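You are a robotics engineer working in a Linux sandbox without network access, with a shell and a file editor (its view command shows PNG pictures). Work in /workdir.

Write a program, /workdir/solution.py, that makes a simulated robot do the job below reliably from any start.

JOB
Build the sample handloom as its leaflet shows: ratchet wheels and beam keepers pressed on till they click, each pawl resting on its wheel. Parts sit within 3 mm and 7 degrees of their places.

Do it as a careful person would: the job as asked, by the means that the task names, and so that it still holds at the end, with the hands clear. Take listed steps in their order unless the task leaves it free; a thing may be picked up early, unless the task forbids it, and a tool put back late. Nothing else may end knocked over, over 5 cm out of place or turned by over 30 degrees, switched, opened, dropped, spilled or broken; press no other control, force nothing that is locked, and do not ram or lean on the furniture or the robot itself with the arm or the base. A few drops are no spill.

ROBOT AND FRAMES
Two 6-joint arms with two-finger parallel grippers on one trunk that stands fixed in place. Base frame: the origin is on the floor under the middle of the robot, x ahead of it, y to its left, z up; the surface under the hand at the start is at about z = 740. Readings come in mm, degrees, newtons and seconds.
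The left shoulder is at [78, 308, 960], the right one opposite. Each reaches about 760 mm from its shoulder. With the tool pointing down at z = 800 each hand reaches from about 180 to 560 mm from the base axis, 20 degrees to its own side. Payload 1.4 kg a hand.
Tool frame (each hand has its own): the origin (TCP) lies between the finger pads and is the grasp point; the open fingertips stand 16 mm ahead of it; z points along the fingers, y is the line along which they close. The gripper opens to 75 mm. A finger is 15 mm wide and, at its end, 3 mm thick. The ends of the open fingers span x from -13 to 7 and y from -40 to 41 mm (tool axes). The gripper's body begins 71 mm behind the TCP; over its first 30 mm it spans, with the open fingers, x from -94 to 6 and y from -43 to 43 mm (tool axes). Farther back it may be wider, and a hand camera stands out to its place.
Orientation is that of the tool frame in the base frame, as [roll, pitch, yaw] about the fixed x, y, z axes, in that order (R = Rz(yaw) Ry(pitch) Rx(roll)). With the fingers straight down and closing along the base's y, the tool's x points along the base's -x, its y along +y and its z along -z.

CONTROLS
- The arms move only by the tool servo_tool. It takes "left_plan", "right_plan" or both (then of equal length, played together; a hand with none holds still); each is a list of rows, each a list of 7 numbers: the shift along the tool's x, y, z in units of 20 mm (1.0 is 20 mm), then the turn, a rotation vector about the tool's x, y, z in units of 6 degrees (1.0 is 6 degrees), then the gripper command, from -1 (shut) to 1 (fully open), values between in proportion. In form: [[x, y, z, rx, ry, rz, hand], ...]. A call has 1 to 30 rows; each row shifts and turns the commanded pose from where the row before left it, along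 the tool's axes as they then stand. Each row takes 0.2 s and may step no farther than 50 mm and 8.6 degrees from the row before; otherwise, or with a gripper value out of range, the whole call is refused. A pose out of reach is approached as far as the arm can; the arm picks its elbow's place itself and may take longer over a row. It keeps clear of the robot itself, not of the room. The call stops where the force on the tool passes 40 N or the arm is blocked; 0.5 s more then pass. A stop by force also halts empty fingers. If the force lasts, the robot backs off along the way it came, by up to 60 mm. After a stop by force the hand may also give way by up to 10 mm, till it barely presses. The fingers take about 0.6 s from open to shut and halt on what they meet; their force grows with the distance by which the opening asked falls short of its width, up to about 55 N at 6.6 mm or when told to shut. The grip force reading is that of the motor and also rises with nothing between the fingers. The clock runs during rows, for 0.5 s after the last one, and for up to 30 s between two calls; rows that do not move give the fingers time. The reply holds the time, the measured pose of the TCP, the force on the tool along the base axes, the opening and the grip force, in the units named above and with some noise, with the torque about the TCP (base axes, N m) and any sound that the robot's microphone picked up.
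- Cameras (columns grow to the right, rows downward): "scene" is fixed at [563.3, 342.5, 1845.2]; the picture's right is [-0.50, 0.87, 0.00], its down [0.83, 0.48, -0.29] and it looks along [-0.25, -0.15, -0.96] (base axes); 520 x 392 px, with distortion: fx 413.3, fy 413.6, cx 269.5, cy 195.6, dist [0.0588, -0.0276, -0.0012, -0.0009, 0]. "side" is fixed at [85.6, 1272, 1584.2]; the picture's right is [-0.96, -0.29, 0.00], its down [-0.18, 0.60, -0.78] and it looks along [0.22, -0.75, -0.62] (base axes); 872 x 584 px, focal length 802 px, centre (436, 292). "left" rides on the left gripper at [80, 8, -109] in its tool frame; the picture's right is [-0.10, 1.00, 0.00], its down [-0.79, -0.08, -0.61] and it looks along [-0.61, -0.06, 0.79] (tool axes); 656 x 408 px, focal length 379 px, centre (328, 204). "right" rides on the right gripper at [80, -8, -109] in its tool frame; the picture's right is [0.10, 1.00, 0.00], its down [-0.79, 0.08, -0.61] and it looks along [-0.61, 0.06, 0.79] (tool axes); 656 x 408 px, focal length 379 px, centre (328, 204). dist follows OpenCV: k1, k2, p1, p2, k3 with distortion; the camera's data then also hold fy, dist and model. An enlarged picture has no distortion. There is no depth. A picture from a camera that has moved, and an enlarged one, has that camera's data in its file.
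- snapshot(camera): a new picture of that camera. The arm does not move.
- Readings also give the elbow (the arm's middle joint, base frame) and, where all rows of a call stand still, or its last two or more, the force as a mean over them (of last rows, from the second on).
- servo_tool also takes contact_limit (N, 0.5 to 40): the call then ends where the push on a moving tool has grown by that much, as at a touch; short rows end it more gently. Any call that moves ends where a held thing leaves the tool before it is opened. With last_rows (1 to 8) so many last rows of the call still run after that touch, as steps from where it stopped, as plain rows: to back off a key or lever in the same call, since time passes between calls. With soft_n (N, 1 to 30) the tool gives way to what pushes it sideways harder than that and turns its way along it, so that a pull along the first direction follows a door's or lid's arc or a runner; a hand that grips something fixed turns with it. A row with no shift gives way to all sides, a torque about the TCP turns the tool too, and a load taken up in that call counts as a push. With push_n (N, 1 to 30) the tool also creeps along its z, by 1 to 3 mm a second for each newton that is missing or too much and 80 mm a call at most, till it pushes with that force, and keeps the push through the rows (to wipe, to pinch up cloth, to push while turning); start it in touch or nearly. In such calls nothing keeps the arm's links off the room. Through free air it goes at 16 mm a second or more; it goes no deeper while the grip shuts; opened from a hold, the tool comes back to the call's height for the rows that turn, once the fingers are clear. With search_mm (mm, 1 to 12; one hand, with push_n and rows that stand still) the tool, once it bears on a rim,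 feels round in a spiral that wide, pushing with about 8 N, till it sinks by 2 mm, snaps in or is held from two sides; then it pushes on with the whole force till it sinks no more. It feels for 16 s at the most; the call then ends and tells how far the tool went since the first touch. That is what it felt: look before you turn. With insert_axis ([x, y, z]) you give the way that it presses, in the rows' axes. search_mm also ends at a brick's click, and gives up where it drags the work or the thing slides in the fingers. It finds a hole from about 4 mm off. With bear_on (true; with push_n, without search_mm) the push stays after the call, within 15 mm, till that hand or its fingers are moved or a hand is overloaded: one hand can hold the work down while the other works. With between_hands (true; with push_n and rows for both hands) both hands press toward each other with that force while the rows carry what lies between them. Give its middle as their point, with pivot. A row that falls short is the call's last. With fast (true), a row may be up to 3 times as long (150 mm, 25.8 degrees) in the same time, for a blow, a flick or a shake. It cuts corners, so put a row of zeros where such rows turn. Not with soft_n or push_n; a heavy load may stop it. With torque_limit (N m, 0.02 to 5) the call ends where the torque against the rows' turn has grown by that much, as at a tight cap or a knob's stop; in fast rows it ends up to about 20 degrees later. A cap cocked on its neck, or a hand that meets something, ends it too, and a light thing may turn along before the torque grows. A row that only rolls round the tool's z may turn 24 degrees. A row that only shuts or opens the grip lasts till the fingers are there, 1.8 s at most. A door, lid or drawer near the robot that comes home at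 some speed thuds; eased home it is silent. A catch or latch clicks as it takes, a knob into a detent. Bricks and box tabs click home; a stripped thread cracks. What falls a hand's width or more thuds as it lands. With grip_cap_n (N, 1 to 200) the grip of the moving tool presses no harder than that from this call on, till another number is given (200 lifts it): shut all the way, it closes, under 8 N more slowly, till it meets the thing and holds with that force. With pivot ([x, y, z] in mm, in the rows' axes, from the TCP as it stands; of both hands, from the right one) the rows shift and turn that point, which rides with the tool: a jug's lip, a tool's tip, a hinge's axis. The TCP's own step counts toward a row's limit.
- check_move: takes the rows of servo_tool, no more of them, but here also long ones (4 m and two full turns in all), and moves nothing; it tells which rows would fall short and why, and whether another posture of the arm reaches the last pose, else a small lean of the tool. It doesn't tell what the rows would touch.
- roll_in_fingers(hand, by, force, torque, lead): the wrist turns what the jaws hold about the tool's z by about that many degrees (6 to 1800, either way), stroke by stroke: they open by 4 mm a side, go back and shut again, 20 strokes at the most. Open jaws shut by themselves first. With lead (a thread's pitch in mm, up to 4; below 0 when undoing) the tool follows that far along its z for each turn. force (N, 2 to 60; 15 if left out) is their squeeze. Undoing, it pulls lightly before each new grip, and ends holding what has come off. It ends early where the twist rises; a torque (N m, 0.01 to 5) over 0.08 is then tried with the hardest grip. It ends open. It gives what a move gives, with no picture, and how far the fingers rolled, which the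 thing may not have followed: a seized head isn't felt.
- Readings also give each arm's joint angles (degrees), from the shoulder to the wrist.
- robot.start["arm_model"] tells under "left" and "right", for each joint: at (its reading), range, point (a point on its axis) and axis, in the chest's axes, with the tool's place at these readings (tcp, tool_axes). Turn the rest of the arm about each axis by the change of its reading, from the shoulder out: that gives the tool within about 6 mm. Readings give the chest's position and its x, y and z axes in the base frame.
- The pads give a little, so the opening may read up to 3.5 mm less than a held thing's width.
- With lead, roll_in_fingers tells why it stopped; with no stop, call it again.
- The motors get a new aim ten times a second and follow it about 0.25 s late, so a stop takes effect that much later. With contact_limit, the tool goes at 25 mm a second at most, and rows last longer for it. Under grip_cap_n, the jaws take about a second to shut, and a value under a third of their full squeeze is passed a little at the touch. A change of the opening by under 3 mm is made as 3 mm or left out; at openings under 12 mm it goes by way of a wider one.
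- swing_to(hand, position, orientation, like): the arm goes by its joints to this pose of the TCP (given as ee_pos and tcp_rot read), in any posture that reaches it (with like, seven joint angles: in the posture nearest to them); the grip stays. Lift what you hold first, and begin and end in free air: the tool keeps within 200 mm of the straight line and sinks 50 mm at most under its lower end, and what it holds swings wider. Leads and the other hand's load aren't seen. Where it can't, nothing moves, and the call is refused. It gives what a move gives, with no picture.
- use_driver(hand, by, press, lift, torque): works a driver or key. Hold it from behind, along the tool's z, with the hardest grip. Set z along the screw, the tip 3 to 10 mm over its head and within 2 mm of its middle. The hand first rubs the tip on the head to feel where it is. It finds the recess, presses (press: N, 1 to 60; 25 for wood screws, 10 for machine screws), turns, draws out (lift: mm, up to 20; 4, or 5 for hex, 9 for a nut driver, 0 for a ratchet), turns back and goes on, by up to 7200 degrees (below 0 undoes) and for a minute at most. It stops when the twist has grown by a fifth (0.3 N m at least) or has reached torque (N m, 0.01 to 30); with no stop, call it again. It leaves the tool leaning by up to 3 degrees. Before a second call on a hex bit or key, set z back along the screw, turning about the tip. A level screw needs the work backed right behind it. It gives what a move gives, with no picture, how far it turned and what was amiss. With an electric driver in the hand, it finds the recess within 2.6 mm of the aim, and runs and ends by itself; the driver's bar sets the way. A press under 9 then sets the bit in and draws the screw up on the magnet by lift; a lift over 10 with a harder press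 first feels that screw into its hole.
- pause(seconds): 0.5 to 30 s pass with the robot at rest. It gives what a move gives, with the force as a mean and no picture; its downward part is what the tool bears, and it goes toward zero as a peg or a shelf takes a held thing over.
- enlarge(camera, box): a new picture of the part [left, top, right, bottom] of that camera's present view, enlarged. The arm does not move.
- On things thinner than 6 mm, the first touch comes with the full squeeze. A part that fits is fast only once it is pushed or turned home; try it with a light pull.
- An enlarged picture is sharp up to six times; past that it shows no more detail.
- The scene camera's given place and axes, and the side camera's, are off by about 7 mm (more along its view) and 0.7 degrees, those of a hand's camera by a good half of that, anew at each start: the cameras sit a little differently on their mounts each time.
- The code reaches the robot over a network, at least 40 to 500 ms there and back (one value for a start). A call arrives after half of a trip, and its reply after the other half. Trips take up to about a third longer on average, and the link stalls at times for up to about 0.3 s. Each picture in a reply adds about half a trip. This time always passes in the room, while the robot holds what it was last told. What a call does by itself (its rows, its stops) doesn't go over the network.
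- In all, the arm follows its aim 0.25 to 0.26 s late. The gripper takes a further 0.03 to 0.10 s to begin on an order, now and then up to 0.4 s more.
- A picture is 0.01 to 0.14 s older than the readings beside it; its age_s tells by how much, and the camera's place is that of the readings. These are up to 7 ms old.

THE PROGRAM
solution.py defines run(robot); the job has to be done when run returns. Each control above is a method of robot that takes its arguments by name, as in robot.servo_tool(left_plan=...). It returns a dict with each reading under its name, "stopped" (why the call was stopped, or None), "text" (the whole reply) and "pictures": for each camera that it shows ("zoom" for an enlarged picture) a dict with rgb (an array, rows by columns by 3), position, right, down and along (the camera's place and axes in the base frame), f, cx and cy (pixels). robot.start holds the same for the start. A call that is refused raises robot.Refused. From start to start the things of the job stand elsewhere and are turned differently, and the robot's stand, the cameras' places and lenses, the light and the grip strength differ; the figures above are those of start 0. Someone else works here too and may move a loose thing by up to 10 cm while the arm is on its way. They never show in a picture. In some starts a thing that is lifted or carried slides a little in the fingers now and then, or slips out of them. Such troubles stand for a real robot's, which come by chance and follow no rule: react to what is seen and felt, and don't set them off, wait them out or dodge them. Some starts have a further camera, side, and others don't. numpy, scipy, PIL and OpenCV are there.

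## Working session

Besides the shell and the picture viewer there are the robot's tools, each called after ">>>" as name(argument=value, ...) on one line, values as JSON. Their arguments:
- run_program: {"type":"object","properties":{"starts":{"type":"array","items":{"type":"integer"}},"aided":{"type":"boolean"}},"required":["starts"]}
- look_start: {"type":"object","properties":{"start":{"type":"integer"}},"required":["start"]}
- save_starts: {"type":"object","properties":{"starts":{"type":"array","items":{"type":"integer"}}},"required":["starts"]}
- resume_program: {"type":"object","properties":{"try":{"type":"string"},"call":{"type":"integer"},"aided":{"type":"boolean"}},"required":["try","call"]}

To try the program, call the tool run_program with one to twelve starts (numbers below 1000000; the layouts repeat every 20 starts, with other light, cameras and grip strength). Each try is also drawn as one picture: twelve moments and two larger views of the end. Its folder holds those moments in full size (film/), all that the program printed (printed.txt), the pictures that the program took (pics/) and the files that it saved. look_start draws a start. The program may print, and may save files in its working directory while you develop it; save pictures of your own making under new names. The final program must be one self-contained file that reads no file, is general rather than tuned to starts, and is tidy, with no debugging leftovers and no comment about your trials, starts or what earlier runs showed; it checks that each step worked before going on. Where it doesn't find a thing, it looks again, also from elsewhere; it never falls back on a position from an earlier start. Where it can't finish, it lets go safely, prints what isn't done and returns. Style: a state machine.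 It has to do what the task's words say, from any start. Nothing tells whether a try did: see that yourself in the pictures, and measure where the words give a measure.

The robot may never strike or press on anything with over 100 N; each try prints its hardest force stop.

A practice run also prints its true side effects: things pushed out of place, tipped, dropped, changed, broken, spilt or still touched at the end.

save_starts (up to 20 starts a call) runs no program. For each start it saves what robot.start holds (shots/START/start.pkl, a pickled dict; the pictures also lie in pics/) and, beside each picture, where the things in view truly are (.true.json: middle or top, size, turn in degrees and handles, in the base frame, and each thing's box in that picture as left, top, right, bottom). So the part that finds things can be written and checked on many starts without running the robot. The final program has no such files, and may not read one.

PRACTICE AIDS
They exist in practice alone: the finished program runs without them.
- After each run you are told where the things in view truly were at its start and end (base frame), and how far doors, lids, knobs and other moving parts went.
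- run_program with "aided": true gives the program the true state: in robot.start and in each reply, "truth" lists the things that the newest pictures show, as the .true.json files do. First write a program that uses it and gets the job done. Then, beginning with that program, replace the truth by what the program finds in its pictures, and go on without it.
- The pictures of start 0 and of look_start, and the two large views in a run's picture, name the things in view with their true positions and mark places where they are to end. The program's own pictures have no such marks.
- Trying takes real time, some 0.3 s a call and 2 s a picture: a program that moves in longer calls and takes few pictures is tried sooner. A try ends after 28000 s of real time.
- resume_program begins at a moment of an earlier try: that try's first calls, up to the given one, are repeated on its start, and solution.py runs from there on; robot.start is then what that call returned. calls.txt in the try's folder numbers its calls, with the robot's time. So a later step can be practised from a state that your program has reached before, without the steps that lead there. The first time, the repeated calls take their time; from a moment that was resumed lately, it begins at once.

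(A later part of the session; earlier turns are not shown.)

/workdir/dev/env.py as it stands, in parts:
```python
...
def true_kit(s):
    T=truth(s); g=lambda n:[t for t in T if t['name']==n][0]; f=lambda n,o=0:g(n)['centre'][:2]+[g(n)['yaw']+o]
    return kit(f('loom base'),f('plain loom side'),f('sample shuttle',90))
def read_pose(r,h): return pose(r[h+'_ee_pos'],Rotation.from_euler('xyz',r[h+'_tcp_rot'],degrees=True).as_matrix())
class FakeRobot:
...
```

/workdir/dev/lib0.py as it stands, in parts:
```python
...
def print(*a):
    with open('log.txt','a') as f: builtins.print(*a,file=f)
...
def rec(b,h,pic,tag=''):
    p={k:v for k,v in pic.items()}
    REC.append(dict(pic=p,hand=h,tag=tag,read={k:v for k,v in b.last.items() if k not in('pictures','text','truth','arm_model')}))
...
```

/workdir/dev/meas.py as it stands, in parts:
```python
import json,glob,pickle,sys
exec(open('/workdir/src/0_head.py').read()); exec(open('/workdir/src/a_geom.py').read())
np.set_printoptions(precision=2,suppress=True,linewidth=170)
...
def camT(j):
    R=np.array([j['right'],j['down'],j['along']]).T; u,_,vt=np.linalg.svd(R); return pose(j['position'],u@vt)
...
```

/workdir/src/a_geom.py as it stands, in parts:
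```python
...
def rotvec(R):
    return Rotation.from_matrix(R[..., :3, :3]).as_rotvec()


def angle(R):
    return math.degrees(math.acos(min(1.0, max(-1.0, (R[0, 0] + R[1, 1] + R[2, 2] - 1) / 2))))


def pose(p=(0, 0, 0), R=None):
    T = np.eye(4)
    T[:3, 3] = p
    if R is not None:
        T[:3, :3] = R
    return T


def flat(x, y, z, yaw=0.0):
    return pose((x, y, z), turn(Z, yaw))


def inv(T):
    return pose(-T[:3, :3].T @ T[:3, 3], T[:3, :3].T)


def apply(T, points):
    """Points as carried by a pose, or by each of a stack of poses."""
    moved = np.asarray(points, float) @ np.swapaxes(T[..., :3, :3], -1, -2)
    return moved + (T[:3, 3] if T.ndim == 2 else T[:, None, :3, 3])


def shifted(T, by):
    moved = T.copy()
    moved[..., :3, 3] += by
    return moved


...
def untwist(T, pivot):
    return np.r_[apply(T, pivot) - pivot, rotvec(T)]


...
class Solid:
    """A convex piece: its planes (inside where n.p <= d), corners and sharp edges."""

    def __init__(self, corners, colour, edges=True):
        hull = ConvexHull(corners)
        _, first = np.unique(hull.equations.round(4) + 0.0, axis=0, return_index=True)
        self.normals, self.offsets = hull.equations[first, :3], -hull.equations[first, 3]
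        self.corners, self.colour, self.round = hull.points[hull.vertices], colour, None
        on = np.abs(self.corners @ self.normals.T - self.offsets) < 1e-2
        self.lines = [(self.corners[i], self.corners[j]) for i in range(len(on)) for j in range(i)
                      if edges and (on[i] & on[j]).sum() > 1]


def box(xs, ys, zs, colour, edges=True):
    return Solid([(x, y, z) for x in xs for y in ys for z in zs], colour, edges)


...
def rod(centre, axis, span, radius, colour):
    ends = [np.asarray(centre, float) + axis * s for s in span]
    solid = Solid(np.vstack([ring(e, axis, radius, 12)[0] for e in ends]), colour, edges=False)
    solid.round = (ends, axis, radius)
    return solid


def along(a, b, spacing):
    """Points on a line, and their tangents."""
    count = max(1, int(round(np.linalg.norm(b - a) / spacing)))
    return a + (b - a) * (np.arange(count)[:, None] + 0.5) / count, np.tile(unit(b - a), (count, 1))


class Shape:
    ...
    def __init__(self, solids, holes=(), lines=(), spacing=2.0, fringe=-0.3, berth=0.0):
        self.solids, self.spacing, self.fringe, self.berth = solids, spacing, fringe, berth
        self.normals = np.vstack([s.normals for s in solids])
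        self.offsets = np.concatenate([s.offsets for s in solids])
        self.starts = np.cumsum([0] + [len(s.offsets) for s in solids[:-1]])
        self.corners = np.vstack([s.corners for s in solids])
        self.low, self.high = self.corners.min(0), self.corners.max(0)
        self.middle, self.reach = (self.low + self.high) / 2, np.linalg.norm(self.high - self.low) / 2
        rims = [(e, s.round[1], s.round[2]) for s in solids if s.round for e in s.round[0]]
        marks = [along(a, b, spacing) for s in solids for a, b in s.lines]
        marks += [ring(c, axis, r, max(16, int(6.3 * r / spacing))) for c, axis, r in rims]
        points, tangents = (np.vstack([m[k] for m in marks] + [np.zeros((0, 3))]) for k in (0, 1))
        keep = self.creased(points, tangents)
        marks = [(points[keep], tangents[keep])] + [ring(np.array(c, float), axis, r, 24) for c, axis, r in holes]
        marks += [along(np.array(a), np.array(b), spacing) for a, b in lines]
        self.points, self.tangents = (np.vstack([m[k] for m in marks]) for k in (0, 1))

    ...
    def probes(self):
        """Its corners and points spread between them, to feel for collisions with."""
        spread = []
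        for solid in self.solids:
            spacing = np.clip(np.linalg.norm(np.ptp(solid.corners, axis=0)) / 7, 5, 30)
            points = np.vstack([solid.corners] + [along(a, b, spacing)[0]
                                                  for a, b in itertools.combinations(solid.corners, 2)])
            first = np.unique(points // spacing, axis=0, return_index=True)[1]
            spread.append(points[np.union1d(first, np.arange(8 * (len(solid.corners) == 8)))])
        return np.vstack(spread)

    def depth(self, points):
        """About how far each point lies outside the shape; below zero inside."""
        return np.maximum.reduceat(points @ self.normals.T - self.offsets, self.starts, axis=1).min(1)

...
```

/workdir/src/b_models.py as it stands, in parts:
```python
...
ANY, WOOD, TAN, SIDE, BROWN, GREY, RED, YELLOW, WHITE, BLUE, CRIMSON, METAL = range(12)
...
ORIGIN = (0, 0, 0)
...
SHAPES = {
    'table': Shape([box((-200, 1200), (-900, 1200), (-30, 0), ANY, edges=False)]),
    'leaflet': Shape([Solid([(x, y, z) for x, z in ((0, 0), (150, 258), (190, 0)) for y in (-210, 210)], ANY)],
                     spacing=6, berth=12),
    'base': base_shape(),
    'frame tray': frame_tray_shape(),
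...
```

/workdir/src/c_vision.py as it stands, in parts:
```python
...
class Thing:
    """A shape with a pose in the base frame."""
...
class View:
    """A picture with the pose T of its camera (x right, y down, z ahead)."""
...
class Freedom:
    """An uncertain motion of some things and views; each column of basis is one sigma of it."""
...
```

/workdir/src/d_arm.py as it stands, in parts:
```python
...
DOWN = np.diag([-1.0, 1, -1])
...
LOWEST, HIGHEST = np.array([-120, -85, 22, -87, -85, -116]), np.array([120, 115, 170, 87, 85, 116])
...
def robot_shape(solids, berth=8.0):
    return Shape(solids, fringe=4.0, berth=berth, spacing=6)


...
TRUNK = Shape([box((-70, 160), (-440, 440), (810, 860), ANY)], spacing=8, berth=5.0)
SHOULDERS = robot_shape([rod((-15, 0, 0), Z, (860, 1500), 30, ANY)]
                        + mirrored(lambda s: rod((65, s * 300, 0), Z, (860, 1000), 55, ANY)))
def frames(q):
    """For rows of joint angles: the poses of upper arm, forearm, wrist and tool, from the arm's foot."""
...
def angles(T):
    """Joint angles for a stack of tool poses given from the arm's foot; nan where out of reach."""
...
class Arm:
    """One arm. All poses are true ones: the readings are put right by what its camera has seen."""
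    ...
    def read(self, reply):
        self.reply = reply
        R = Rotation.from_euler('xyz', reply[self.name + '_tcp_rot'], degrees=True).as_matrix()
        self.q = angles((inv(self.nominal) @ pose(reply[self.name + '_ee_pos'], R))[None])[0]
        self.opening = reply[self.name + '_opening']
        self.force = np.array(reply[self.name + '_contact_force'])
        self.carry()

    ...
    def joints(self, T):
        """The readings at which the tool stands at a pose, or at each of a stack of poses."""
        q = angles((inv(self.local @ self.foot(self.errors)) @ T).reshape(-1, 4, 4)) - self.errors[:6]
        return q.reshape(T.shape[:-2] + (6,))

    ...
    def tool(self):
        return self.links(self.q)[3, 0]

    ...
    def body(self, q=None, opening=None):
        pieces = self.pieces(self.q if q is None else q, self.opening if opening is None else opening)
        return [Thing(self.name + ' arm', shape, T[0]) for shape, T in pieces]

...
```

View /workdir/v/a.png

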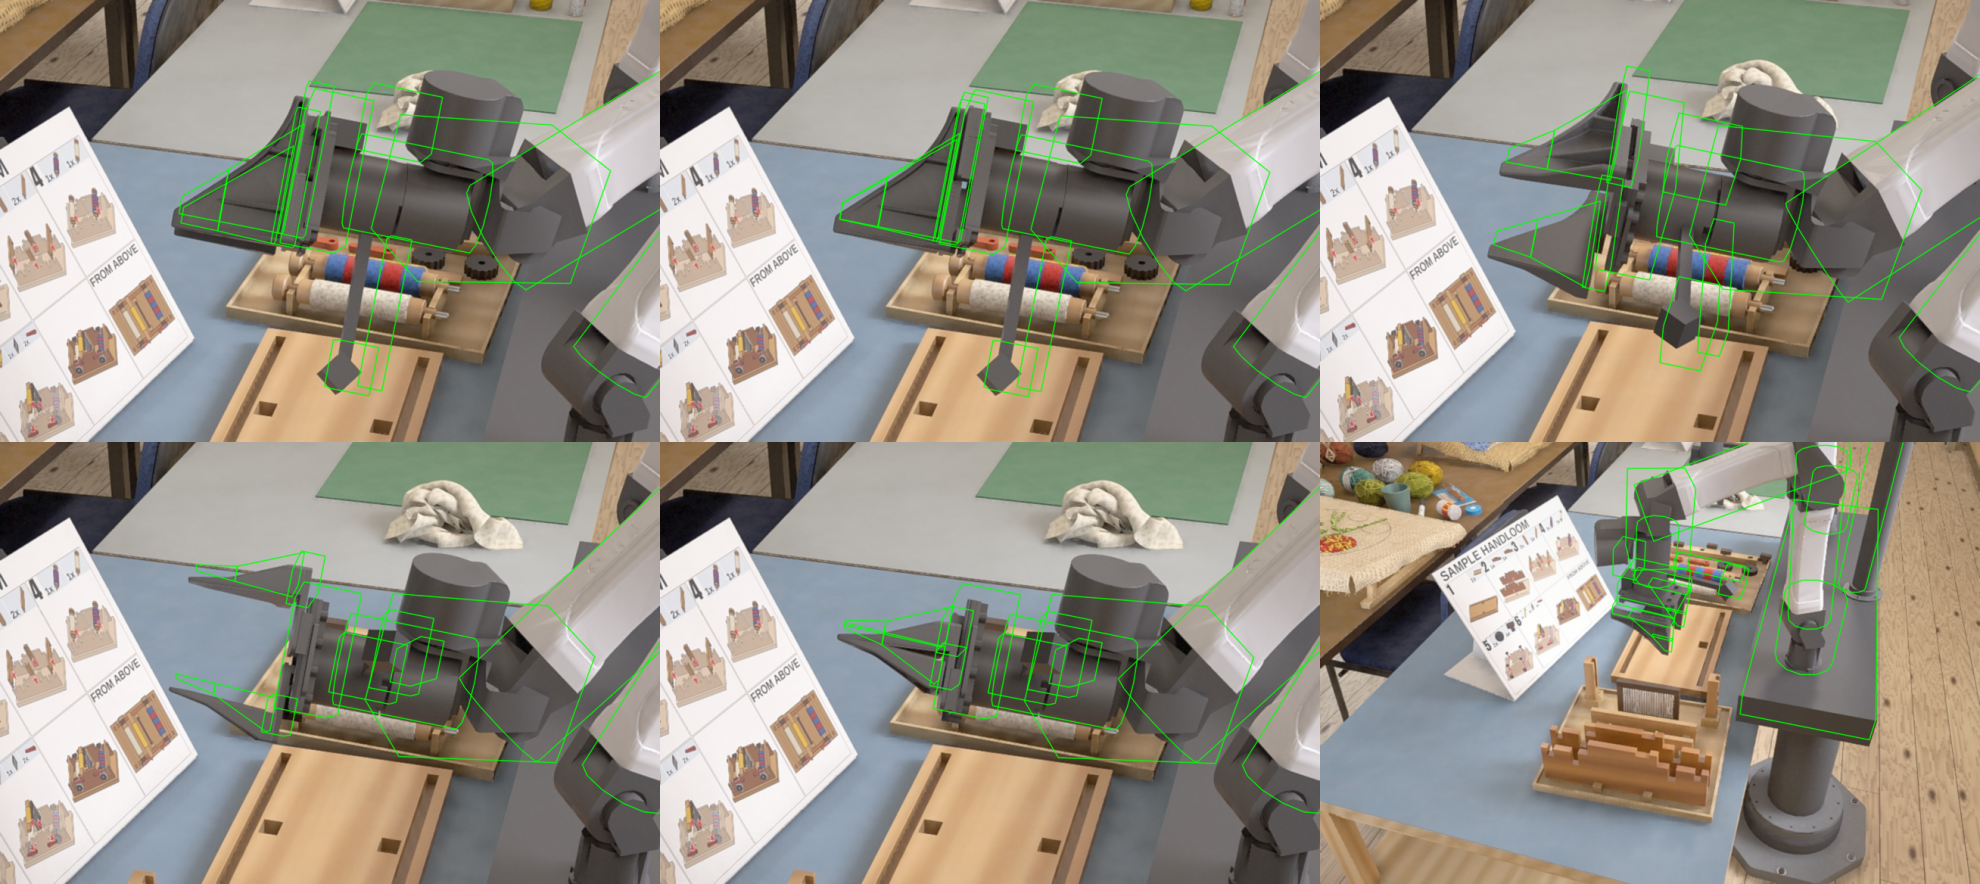

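```bash
cd /workdir; cat > dev/t.py <<'EOF'
exec(open('dev/env.py').read())
R=pickle.load(open('runs/007_start0/rec.pkl','rb'))
print({k:v for k,v in R[0]['pic'].items() if k!='rgb'})
for r in R[:8]+R[-3:]:
    M=inv(read_pose(r['read'],'left'))@camT(r['pic']); print(M[:3,3],np.degrees(rotvec(M)))
R=pickle.load(open('runs/006_start0/rec.pkl','rb'))
for r in [r for r in R if r['hand']=='left'][:14]:
    M=inv(read_pose(r['read'],'left'))@camT(r['pic']); print(r['tag'],M[:3,3],np.degrees(rotvec(M)),r['read']['left_joint angles'][-1])
# true vs read motion in small steps
W=true_kit(0); a=Arm(FakeRobot(),'left'); a.errors=np.array([0.87,-0.34,-0.15,-1.71,-3.32,-2.77,-8.36,2.23,-0.59,0.52,0.04]); a.mount=a.mount@pose((1.8,3.5,2))
for r in pickle.load(open('runs/007_start0/rec.pkl','rb'))[::2]:
    a.read(r['read']); v=View(r['pic'],a.tool@a.mount); T0=v.T; B=a.body()[:3]
    f=Fit([v],W[:1],W+B,[Freedom([v]+B,a.tool[:3,3],2,.4)]); d=untwist(v.T@inv(T0),a.tool[:3,3])
    print(r['tag'],a.tool[:3,3],d[:3],np.degrees(d[3:]),round(f.support[W[0]],2))
EOF
python3 dev/t.py
```

```text
{'position': array([322.1, 197.6, 908.1]), 'right': array([0.09, 1.  , 0.  ]), 'down': array([ 0.79, -0.08,  0.61]), 'along': array([ 0.61, -0.05, -0.79]), 'f': 379.4, 'cx': 328.0, 'cy': 204.0, 'age_s': 0.11}
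[  78.65    7.96 -109.11] [-28.56 -31.25  91.86]
[  78.97    7.57 -109.25] [-28.52 -31.33  91.93]
[  79.07    7.67 -108.89] [-28.48 -31.31  91.92]
[  79.18    7.73 -108.95] [-28.53 -31.31  91.86]
[  79.08    7.57 -109.03] [-28.46 -31.33  91.94]
[  79.08    7.38 -109.04] [-28.54 -31.26  91.97]
[  79.08    7.38 -109.04] [-28.54 -31.26  91.97]
[  79.27    6.92 -109.14] [-28.54 -31.28  91.97]
[  79.07    7.3  -109.03] [-28.53 -31.27  91.89]
[  79.06    7.79 -109.09] [-28.61 -31.27  91.9 ]
[  79.13    7.26 -109.34] [-28.47 -31.28  91.97]
fingers [  79.15    7.62 -108.91] [-28.51 -31.32  91.92] -8.1
fingers [  78.72    7.51 -108.9 ] [-28.48 -31.29  91.9 ] -8.4
fingers [  78.62    7.41 -108.88] [-28.51 -31.27  91.9 ] -8.4
fingers [  79.11    7.59 -108.78] [-28.49 -31.39  91.92] -8.4
arm [  79.48    8.98 -109.54] [-28.31 -31.3   91.84] -49.7
arm [  79.26    8.42 -108.64] [-28.41 -31.31  91.87] -29.4
arm [  79.2     7.26 -109.38] [-28.53 -31.32  91.91] 40.5
arm [  79.67    6.89 -109.16] [-28.59 -31.44  91.89] 70.6
arm [  80.04    6.54 -108.72] [-28.62 -31.42  91.87] 87.7
back [  79.96    6.53 -108.78] [-28.56 -31.43  91.85] 87.3
back [  79.52    6.67 -108.88] [-28.5  -31.38  91.94] 87.8
back [  79.65    7.05 -108.64] [-28.49 -31.46  91.91] 87.3
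back [  79.71    6.59 -108.95] [-28.47 -31.42  91.88] 87.7
back [  79.89    6.74 -108.79] [-28.54 -31.43  91.86] 87.7
[0.5 0.  0.  0.  0.  0. ] [399.83 189.44 799.03] [-1.67 -0.08  0.16] [ 0.09  0.09 -0.05] 0.94
[0.5 0.  0.  0.  0.  0. ] [401.83 188.76 799.45] [-1.63 -0.13  0.18] [ 0.07  0.15 -0.03] 0.91
[0.5 0.  0.  0.  0.  0. ] [403.73 187.99 799.77] [-1.49  0.18  0.19] [ 0.03  0.17 -0.04] 0.91
[-0.5 -0.  -0.  -0.  -0.  -0. ] [403.74 187.99 799.78] [-1.5   0.08  0.24] [ 0.14  0.2  -0.03] 0.93
[-0.5 -0.  -0.  -0.  -0.  -0. ] [403.64 188.29 799.78] [-1.53 -0.13 -0.07] [ 0.14  0.15 -0.03] 0.94
[-0.5 -0.  -0.  -0.  -0.  -0. ] [402.54 188.38 798.56] [-1.65  0.18  0.09] [ 0.03  0.13 -0.06] 0.93
[-0.5 -0.  -0.  -0.  -0.  -0. ] [401.44 188.36 798.04] [-1.34  0.22  0.15] [0.1  0.29 0.07] 0.93
[-0.5 -0.  -0.  -0.  -0.  -0. ] [398.73 188.93 796.89] [-1.61  0.42 -0.  ] [0.11 0.22 0.06] 0.9
[0.5 0.  0.  0.  0.  0. ] [398.02 188.4  797.18] [-1.47  0.49  0.17] [0.11 0.29 0.05] 0.92
[0.5 0.  0.  0.  0.  0. ] [398.93 189.23 797.6 ] [-1.59 -0.57  0.05] [ 0.06  0.1  -0.07] 0.93
[0.  0.5 0.  0.  0.  0. ] [399.12 188.82 797.8 ] [-1.57 -0.28  0.07] [ 0.06  0.11 -0.07] 0.92
[0.  0.5 0.  0.  0.  0. ] [399.33 189.44 797.8 ] [-1.74 -0.81  0.08] [ 0.06  0.16 -0.09] 0.91
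[0.  0.5 0.  0.  0.  0. ] [400.04 189.75 798.01] [-2.11 -1.11  0.05] [ 0.05  0.16 -0.16] 0.93
[-0.  -0.5 -0.  -0.  -0.  -0. ] [400.04 190.06 798.11] [-2.01 -1.14 -0.1 ] [ 0.04  0.19 -0.19] 0.93
[-0.  -0.5 -0.  -0.  -0.  -0. ] [399.94 189.35 798.02] [-1.85 -0.43 -0.04] [ 0.12  0.21 -0.1 ] 0.92
[-0.  -0.5 -0.  -0.  -0.  -0. ] [399.22 189.03 798.2 ] [-1.38 -0.1  -0.07] [ 0.05  0.14 -0.05] 0.93
[-0.  -0.5 -0.  -0.  -0.  -0. ] [399.32 188.72 798.09] [-1.4   0.13  0.02] [0.04 0.12 0.06] 0.93
[-0.  -0.5 -0.  -0.  -0.  -0. ] [399.91 187.22 798.42] [-1.69  0.39  0.1 ] [0.15 0.23 0.08] 0.92
[0.  0.5 0.  0.  0.  0. ] [399.91 187.22 798.42] [-1.66  0.35  0.07] [0.15 0.18 0.07] 0.97
[0.  0.5 0.  0.  0.  0. ] [400.12 187.73 798.42] [-1.85 -0.13  0.04] [0.13 0.2  0.05] 0.95
[ 0.  0. -8.  0.  0.  0.] [402.13 187.35 801.5 ] [-1.67  0.09  0.2 ] [0.09 0.23 0.02] 0.91
[ 0.  0. -8.  0.  0.  0.] [401.65 189.09 798.97] [-1.82 -1.65  1.39] [ 0.03  0.04 -0.19] 0.94
```

```bash
cd /workdir; python3 - <<'EOF'
s=open('src/a_geom.py').read()
s=s.replace('''    def __init__(self, corners, colour, edges=True):''','''    def __init__(self, corners, colour, seen=True):''')
s=s.replace('''"""A convex piece: its planes (inside where n.p <= d), corners and sharp edges."""''','''"""A convex piece: its planes (inside where n.p <= d), corners and edges, and whether these show."""''')
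s=s.replace('''        self.corners, self.colour, self.round = hull.points[hull.vertices], colour, None
''','''        self.corners, self.colour, self.seen, self.round = hull.points[hull.vertices], colour, seen, None
''')
s=s.replace("if edges and (on[i] & on[j]).sum() > 1]","if (on[i] & on[j]).sum() > 1]")
s=s.replace("def box(xs, ys, zs, colour, edges=True):\n    return Solid([(x, y, z) for x in xs for y in ys for z in zs], colour, edges)","def box(xs, ys, zs, colour, seen=True):\n    return Solid([(x, y, z) for x in xs for y in ys for z in zs], colour, seen)")
s=s.replace("edges=False","seen=False")
s=s.replace("marks = [along(a, b, spacing) for s in solids for a, b in s.lines]","marks = [along(a, b, spacing) for s in solids if s.seen for a, b in s.lines]")
a=s.index('        """Its corners and points spread'); b=s.index('    def depth(')
s=s[:a]+'''        """Points on its corners and edges, to feel for collisions with."""
        spread = []
        for solid in self.solids:
            spacing = max(np.linalg.norm(np.ptp(solid.corners, axis=0)) / 9, 4.5)
            spread += [solid.corners] + [along(a, b, spacing)[0] for a, b in solid.lines
                                         if np.linalg.norm(b - a) > 1.4 * spacing]
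        points = np.vstack(spread)
        points = points[np.unique(points // 1.5, axis=0, return_index=True)[1]]
        return points[self.depth(points) > -0.2]

'''+s[b:]
open('src/a_geom.py','w').write(s)
s=open('src/b_models.py').read().replace("edges=False","seen=False"); open('src/b_models.py','w').write(s)
s=open('src/d_arm.py').read().replace("edges=False","seen=False")
a=s.index('PALM ='); b=s.index('TRUNK =')
s=s[:a]+'''PALM = robot_shape([box((-94, 6), (-43, 43), (-86, -60), ANY)], berth=3.0)
HAND = robot_shape([rod((-44, 0, 0), Z, (-200, -86), 30, ANY), box((-100, -70), (-22, 22), (-125, -86), ANY),
                    box((-14, 75), (-12, 12), (-131, -116), ANY), box((70, 106), (-22, 22), (-140, -103), ANY)], berth=6.0)
LINKS = [robot_shape([rod(ORIGIN, Z, (0, 295), 36, ANY)]),
         robot_shape([rod((-45, 0, 0), Z, (-30, 275), 44, ANY)]),
         robot_shape([box((-35, 35), (-40, 40), (-45, 32), ANY), rod((0, 0, -74), X, (20, 100), 34, ANY)])]
'''+s[b:]
open('src/d_arm.py','w').write(s)
EOF
cat > src/e_plan.py <<'EOF'
# ---------------------------------------------------------------- planning

class Setback(Exception):
    """A step did not work out; the text says how."""


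def sunk(shape, points):
    """For each set of points in a shape's frame: how far the nearest lies outside it, if that is near."""
    outside = np.maximum(shape.low - points, points - shape.high).max(-1)
    least = np.maximum(outside.min(1), Obstacles.NEAR)
    i, j = np.nonzero(outside < Obstacles.NEAR)
    if len(i):
        np.minimum.at(least, i, shape.depth(points[i, j]))
    return least


def gaps(shape, other, poses):
    """The room between two shapes, for each pose of the first in the frame of the other."""
    return np.minimum(sunk(other, apply(poses, shape.probes)), sunk(shape, apply(np.linalg.inv(poses), other.probes)))


class Obstacles:
    """Things that stand still while something moves."""

    NEAR = 32.0

    def __init__(self, things):
        self.shapes = [t.shape for t in things]
        self.into = np.array([inv(t.T) for t in things])
        self.middles = np.array([apply(t.T, t.shape.middle) for t in things])
        self.lows, self.highs, self.reaches, self.berths = (
            np.array([getattr(s, a) for s in self.shapes]) for a in ('low', 'high', 'reach', 'berth'))

    def room(self, pieces, most=16.0):
        """For each row of the pieces' poses: the least room, less the berths, and at most most."""
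        room = np.full(len(pieces[0][1]), most)
        for shape, poses in pieces:
            corners = apply(poses, list(itertools.product(*zip(shape.low, shape.high))))
            local = apply(self.into, corners.reshape(-1, 3)).reshape(len(self.shapes), -1, 8, 3)
            theirs = apply(np.linalg.inv(poses), self.middles)
            far = np.maximum(np.maximum(self.lows[:, None] - local.max(2), local.min(2) - self.highs[:, None]).max(-1),
                             (np.maximum(shape.low - theirs, theirs - shape.high).max(-1) - self.reaches).T)
            berths = self.berths + shape.berth
            for k in np.argsort(far.min(1)):
                rows = np.flatnonzero(far[k] - berths[k] < np.where(room > -3, room, -np.inf))
                if len(rows):
                    room[rows] = np.minimum(room[rows], gaps(shape, self.shapes[k], self.into[k] @ poses[rows]) - berths[k])
        return room


class Mover:
    """An arm with its opening and its load, among obstacles."""

    def __init__(self, arm, things, opening, load=None, grip=None):
        self.arm, self.opening, self.load, self.grip = arm, opening, load, grip
        self.obstacles = Obstacles([t for t in things if t is not load])

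    def room(self, qs, most=16.0):
        pieces = self.arm.pieces(qs, self.opening)
        loaded = [(self.load.shape, pieces[2][1] @ self.grip)] if self.load else []
        room = self.obstacles.room(pieces[:-2] + loaded, most)
        return np.minimum(room, self.obstacles.room([(s, T @ pose(90 * Z)) for s, T in pieces[-2:-1]], most))

    def steps(self, a, b, step, degrees):
        """Rows from a to b by the joints, without a."""
        fine = np.linspace(a, b, 9)
        tools = frames(fine)[3]
        way = np.linalg.norm(np.diff(tools[:, :3, 3], axis=0), axis=1).max()
        turned = max(angle(A.T @ B) for A, B in zip(tools[:-1, :3, :3], tools[1:, :3, :3]))
        return np.linspace(a, b, 1 + max(1, math.ceil(8 * max(way / step, turned / degrees))))[1:]

    def route(self, start, goal):
        """Corners of a free way between two sets of joint angles."""
        ends = self.room([start, goal])

        def free(a, b):
            qs = self.steps(a, b, 18, 5)
            away = np.minimum(*(np.abs(qs - end).max(1) + 2 * room for end, room in zip((start, goal), ends)))
            needed = np.minimum(away / 2 - 1.5, 12)
            return all((self.room(qs[part], 12.5) > needed[part]).all()
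                       for part in (slice(len(qs) // 2, None, 5), slice(None)))

        if free(start, goal):
            return [start, goal]
        rng, trees = np.random.default_rng(1), ([[start]], [[goal]])
        for turn_number in range(400):
            grown, other = trees[turn_number % 2], trees[1 - turn_number % 2]
            branch = grown[rng.integers(len(grown)) if turn_number > 12 else 0]
            q = branch[-1] + rng.uniform(0, 0.5) * (other[0][0] - branch[-1]) + rng.normal(size=6) * min(2 + turn_number / 3, 20)
            q = np.clip(q + rng.uniform(0, 1) * np.array([0, -26, -6, 14, 0, 0]), LOWEST, HIGHEST)
            if self.room([q])[0] > 8 and free(branch[-1], q):
                grown.append(branch + [q])
                nearest = min(other, key=lambda b: np.abs(b[-1] - q).sum())
                if free(q, nearest[-1]):
                    corners = grown[-1] + nearest[::-1]
                    return self.straightened(corners if corners[0] is start else corners[::-1], free)
        raise Setback('no free way for the arm')

    @staticmethod
    def straightened(corners, free):
        kept, at = corners[:1], 0
        while at < len(corners) - 1:
            at = next(k for k in range(len(corners) - 1, at, -1) if k == at + 1 or free(corners[at], corners[k]))
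            kept.append(corners[at])
        return kept

    def rows(self, start, goal):
        corners = self.route(start, goal)
        pace = (30, 6) if self.load else (42, 7.5)
        return np.vstack([self.steps(a, b, *pace) for a, b in zip(corners, corners[1:])])
EOF
cat > dev/t.py <<'EOF'
exec(open('dev/env.py').read())
print({k:len(s.probes) for k,s in SHAPES.items()})
a=Arm(FakeRobot(),'left'); print([len(s.probes) for s,_ in a.pieces(a.q,75)])
W=true_kit(0)+[Thing('table',SHAPES['table'],flat(0,0,740)),Thing('trunk',TRUNK,np.eye(4)),Thing('sh',SHOULDERS,np.eye(4)),Thing('leaflet',SHAPES['leaflet'],flat(576,255,740,-11.3))]
side=W[2]; G=pose((0,0,93),DOWN)
m=Mover(a,W,12,side,inv(G))
q0=a.joints(shifted(side.T@G,60*Z)); q1=a.joints(shifted(W[0].T@flat(0,85,-14)@G,50*Z)); print(q0,q1)
t=time.time(); print(m.room([q0,q1]),time.time()-t)
t=time.time(); print(m.room([q0,q1]),time.time()-t)
t=time.time(); r=m.route(q0,q1); print(np.array(r),time.time()-t)
t=time.time(); print(m.room(m.rows(q0,q1)),time.time()-t)
EOF
python3 dev/t.py
```

```text
{'table': 56, 'leaflet': 51, 'base': 604, 'frame tray': 1078, 'fittings tray': 610, 'plain side': 618, 'pinned side': 761, 'rail': 256, 'post': 197, 'heddle': 168, 'cloth beam': 384, 'warp beam': 720, 'shuttle': 128, 'wheel': 384, 'pawl': 96, 'keeper': 108}
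[138, 138, 68, 288, 155, 120, 132]
[ 45.67  40.27  67.85  71.89  -0.   -42.67] [-24.7   32.34  83.27  64.4   -0.   -64.3 ]
[16. 12.] 0.0018804073333740234
[16. 12.] 0.0017998218536376953
[[ 45.67  40.27  67.85  71.89  -0.   -42.67]
 [ 40.18  12.15  62.31  85.14  -0.73 -40.67]
 [-24.7   32.34  83.27  64.4   -0.   -64.3 ]] 0.04184532165527344
[16.   16.   16.   16.   16.   16.   16.   16.   16.   16.   16.   16.   16.   16.   16.   16.   16.   16.   16.   14.25 16.   16.   16.   16.   12.  ] 0.04632925987243652
```

```bash
cd /workdir && ls -la . src dev && cat src/0_head.py src/a_geom.py
```

```text
.:
total 48
drwxr-xr-x  9 agent agent 4096 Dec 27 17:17 .
drwxr-xr-x 22 root  root  4096 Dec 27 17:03 ..
drwxr-xr-x  2 agent agent 4096 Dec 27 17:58 dev
drwxr-xr-x  2 agent agent 4096 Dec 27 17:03 pics
drwxr-xr-x 12 agent agent 4096 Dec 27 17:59 runs
drwxr-xr-x 22 agent agent 4096 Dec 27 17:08 shots
-rw-r--r--  1 agent agent 4525 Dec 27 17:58 solution.py
drwxr-xr-x  2 agent agent 4096 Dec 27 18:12 src
drwxr-xr-x  3 agent agent 4096 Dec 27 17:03 start0
drwxr-xr-x  2 agent agent 4096 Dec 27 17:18 v

dev:
total 5652
drwxr-xr-x 2 agent agent    4096 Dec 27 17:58 .
drwxr-xr-x 9 agent agent    4096 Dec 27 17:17 ..
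-rw-r--r-- 1 agent agent    1216 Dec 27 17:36 D.json
-rw-r--r-- 1 agent agent  106462 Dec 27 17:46 arm0.pkl
-rw-r--r-- 1 agent agent    1362 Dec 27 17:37 arm1.py
-rw-r--r-- 1 agent agent    3177 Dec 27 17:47 arm2.py
-rw-r--r-- 1 agent agent 5576981 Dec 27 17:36 cols.pkl
-rw-r--r-- 1 agent agent    4425 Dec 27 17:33 dims.py
-rw-r--r-- 1 agent agent    1296 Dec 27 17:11 e1.py
-rw-r--r-- 1 agent agent    1643 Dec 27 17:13 e2.py
-rw-r--r-- 1 agent agent     853 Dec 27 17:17 e3.py
-rw-r--r-- 1 agent agent    2409 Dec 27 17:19 e4.py
-rw-r--r-- 1 agent agent    1322 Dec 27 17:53 e5.py
-rw-r--r-- 1 agent agent     670 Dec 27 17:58 e6.py
-rw-r--r-- 1 agent agent    1635 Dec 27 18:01 env.py
-rw-r--r-- 1 agent agent    3295 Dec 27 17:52 fing.py
-rw-r--r-- 1 agent agent    8914 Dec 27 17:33 goodviews.pkl
-rw-r--r-- 1 agent agent     833 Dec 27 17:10 kin0.py
-rw-r--r-- 1 agent agent    3855 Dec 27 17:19 lib0.py
-rw-r--r-- 1 agent agent     960 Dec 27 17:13 m.py
-rw-r--r-- 1 agent agent    1493 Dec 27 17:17 meas.py
-rw-r--r-- 1 agent agent    6079 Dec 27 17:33 pm.py
-rw-r--r-- 1 agent agent     735 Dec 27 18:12 t.py

src:
total 60
drwxr-xr-x 2 agent agent  4096 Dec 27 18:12 .
drwxr-xr-x 9 agent agent  4096 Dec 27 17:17 ..
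-rw-r--r-- 1 agent agent   201 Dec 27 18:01 0_head.py
-rw-r--r-- 1 agent agent  8146 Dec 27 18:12 a_geom.py
-rw-r--r-- 1 agent agent  6374 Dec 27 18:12 b_models.py
-rw-r--r-- 1 agent agent 10803 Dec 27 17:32 c_vision.py
-rw-r--r-- 1 agent agent  9601 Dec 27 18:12 d_arm.py
-rw-r--r-- 1 agent agent  5452 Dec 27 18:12 e_plan.py
import functools
import itertools
import math

import cv2
import numpy as np
from scipy.optimize import least_squares
from scipy.spatial import ConvexHull
from scipy.spatial.transform import Rotation

# ---------------------------------------------------------------- geometry

X, Y, Z = np.eye(3)


def unit(v):
    v = np.asarray(v, float)
    return v / np.linalg.norm(v, axis=-1, keepdims=True)


def rot(vector):
    """Rotation matrix of a rotation vector in radians."""
    return cv2.Rodrigues(np.asarray(vector, float))[0]


def turn(axis, degrees):
    return rot(np.asarray(axis, float) * math.radians(degrees))


def turns(axis, degrees):
    """Rotation matrices about one axis, for many angles."""
    K, a = np.cross(np.eye(3), axis), np.radians(degrees)[..., None, None]
    return np.eye(3) + np.sin(a) * K + (1 - np.cos(a)) * (K @ K)


def rotvec(R):
    return Rotation.from_matrix(R[..., :3, :3]).as_rotvec()


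def angle(R):
    return math.degrees(math.acos(min(1.0, max(-1.0, (R[0, 0] + R[1, 1] + R[2, 2] - 1) / 2))))


def pose(p=(0, 0, 0), R=None):
    T = np.eye(4)
    T[:3, 3] = p
    if R is not None:
        T[:3, :3] = R
    return T


def flat(x, y, z, yaw=0.0):
    return pose((x, y, z), turn(Z, yaw))


def inv(T):
    return pose(-T[:3, :3].T @ T[:3, 3], T[:3, :3].T)


def apply(T, points):
    """Points as carried by a pose, or by each of a stack of poses."""
    moved = np.asarray(points, float) @ np.swapaxes(T[..., :3, :3], -1, -2)
    return moved + (T[:3, 3] if T.ndim == 2 else T[:, None, :3, 3])


def shifted(T, by):
    moved = T.copy()
    moved[..., :3, 3] += by
    return moved


def twist(step, pivot):
    """The motion that turns by step[3:] about pivot and shifts by step[:3]."""
    R = rot(step[3:])
    return pose(pivot - R @ pivot + step[:3], R)


def untwist(T, pivot):
    return np.r_[apply(T, pivot) - pivot, rotvec(T)]


def between(A, B, share):
    return pose(A[:3, 3] + share * (B[:3, 3] - A[:3, 3]),
                rot(share * rotvec(B[:3, :3] @ A[:3, :3].T)) @ A[:3, :3])


def apart(A, B):
    """Distance in mm and angle in degrees between two poses."""
    return float(np.linalg.norm(A[:3, 3] - B[:3, 3])), angle(A[:3, :3].T @ B[:3, :3])


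def line(A, B, step, degrees=3.0):
    """Poses on the straight way from A to B, without A."""
    distance, turned = apart(A, B)
    count = max(1, math.ceil(distance / step), math.ceil(turned / degrees))
    return np.array([between(A, B, (k + 1) / count) for k in range(count)])


def heading(T):
    return math.degrees(math.atan2(T[1, 0], T[0, 0]))


class Solid:
    """A convex piece: its planes (inside where n.p <= d), corners and edges, and whether these show."""

    def __init__(self, corners, colour, seen=True):
        hull = ConvexHull(corners)
        _, first = np.unique(hull.equations.round(4) + 0.0, axis=0, return_index=True)
        self.normals, self.offsets = hull.equations[first, :3], -hull.equations[first, 3]
        self.corners, self.colour, self.seen, self.round = hull.points[hull.vertices], colour, seen, None
        on = np.abs(self.corners @ self.normals.T - self.offsets) < 1e-2
        self.lines = [(self.corners[i], self.corners[j]) for i in range(len(on)) for j in range(i)
                      if (on[i] & on[j]).sum() > 1]


def box(xs, ys, zs, colour, seen=True):
    return Solid([(x, y, z) for x in xs for y in ys for z in zs], colour, seen)


def ring(centre, axis, radius, count):
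    """Points on a circle, and their tangents."""
    u, v = np.roll(axis, 1), np.roll(axis, 2)
    a = np.arange(count)[:, None] * 2 * math.pi / count
    return centre + radius * (np.cos(a) * u + np.sin(a) * v), np.cos(a) * v - np.sin(a) * u


def rod(centre, axis, span, radius, colour):
    ends = [np.asarray(centre, float) + axis * s for s in span]
    solid = Solid(np.vstack([ring(e, axis, radius, 12)[0] for e in ends]), colour, seen=False)
    solid.round = (ends, axis, radius)
    return solid


def along(a, b, spacing):
    """Points on a line, and their tangents."""
    count = max(1, int(round(np.linalg.norm(b - a) / spacing)))
    return a + (b - a) * (np.arange(count)[:, None] + 0.5) / count, np.tile(unit(b - a), (count, 1))


class Shape:
    """A union of convex solids, with points along the edges that a camera can see.

    holes and lines add edges, fringe is the doubtful zone round it in a picture, and berth the room
    that anything else must leave it."""

    def __init__(self, solids, holes=(), lines=(), spacing=2.0, fringe=-0.3, berth=0.0):
        self.solids, self.spacing, self.fringe, self.berth = solids, spacing, fringe, berth
        self.normals = np.vstack([s.normals for s in solids])
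        self.offsets = np.concatenate([s.offsets for s in solids])
        self.starts = np.cumsum([0] + [len(s.offsets) for s in solids[:-1]])
        self.corners = np.vstack([s.corners for s in solids])
        self.low, self.high = self.corners.min(0), self.corners.max(0)
        self.middle, self.reach = (self.low + self.high) / 2, np.linalg.norm(self.high - self.low) / 2
        rims = [(e, s.round[1], s.round[2]) for s in solids if s.round for e in s.round[0]]
        marks = [along(a, b, spacing) for s in solids if s.seen for a, b in s.lines]
        marks += [ring(c, axis, r, max(16, int(6.3 * r / spacing))) for c, axis, r in rims]
        points, tangents = (np.vstack([m[k] for m in marks] + [np.zeros((0, 3))]) for k in (0, 1))
        keep = self.creased(points, tangents)
        marks = [(points[keep], tangents[keep])] + [ring(np.array(c, float), axis, r, 24) for c, axis, r in holes]
        marks += [along(np.array(a), np.array(b), spacing) for a, b in lines]
        self.points, self.tangents = (np.vstack([m[k] for m in marks]) for k in (0, 1))

    def probes(self):
        """Points on its corners and edges, to feel for collisions with."""
        spread = []
        for solid in self.solids:
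            spacing = max(np.linalg.norm(np.ptp(solid.corners, axis=0)) / 9, 4.5)
            spread += [solid.corners] + [along(a, b, spacing)[0] for a, b in solid.lines
                                         if np.linalg.norm(b - a) > 1.4 * spacing]
        points = np.vstack(spread)
        points = points[np.unique(points // 1.5, axis=0, return_index=True)[1]]
        return points[self.depth(points) > -0.2]

    def depth(self, points):
        """About how far each point lies outside the shape; below zero inside."""
        return np.maximum.reduceat(points @ self.normals.T - self.offsets, self.starts, axis=1).min(1)

    def creased(self, points, tangents):
        """Tells the true edges from seams between solids that lie flush."""
        u = unit(np.cross(tangents, [0.31, 0.53, 0.79]))
        v = np.cross(tangents, u)
        inside = sum(self.depth(points + 0.3 * (math.cos(a) * u + math.sin(a) * v)) < 0
                     for a in np.arange(16) * math.pi / 8 + 0.01)
        return (np.abs(inside - 8) > 1) & (inside < 15)

    def outline(self, eye):
        """Edge points and tangents as seen from eye, with the flanks of round solids."""
        marks = [(self.points, self.tangents)]
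        for (a, b), axis, radius in (s.round for s in self.solids if s.round):
            out = eye - a - axis * ((eye - a) @ axis)
            far = np.linalg.norm(out)
            if far > 1.5 * radius:
                for side in (-1, 1):
                    off = radius / far * (out * radius / far
                                          + side * np.cross(axis, out) * math.sqrt(1 - (radius / far) ** 2))
                    marks.append(along(a + off, b + off, self.spacing))
        return np.vstack([m[0] for m in marks]), np.vstack([m[1] for m in marks])

    def hit(self, eye, rays, grow=0.0):
        """Where along each ray the shape is first met (inf if never), and on which solid."""
        slope = (rays @ self.normals.T).astype(np.float32)
        slope[np.abs(slope) < 1e-7] = 1e-7
        at = (self.offsets + grow - self.normals @ eye).astype(np.float32) / slope
        enter = np.maximum.reduceat(np.where(slope < 0, at, -np.inf), self.starts, axis=1)
        leave = np.minimum.reduceat(np.where(slope > 0, at, np.inf), self.starts, axis=1)
        enter = np.where((enter < leave) & (leave > 0), enter, np.inf)
        return enter.min(1), enter.argmin(1)
```

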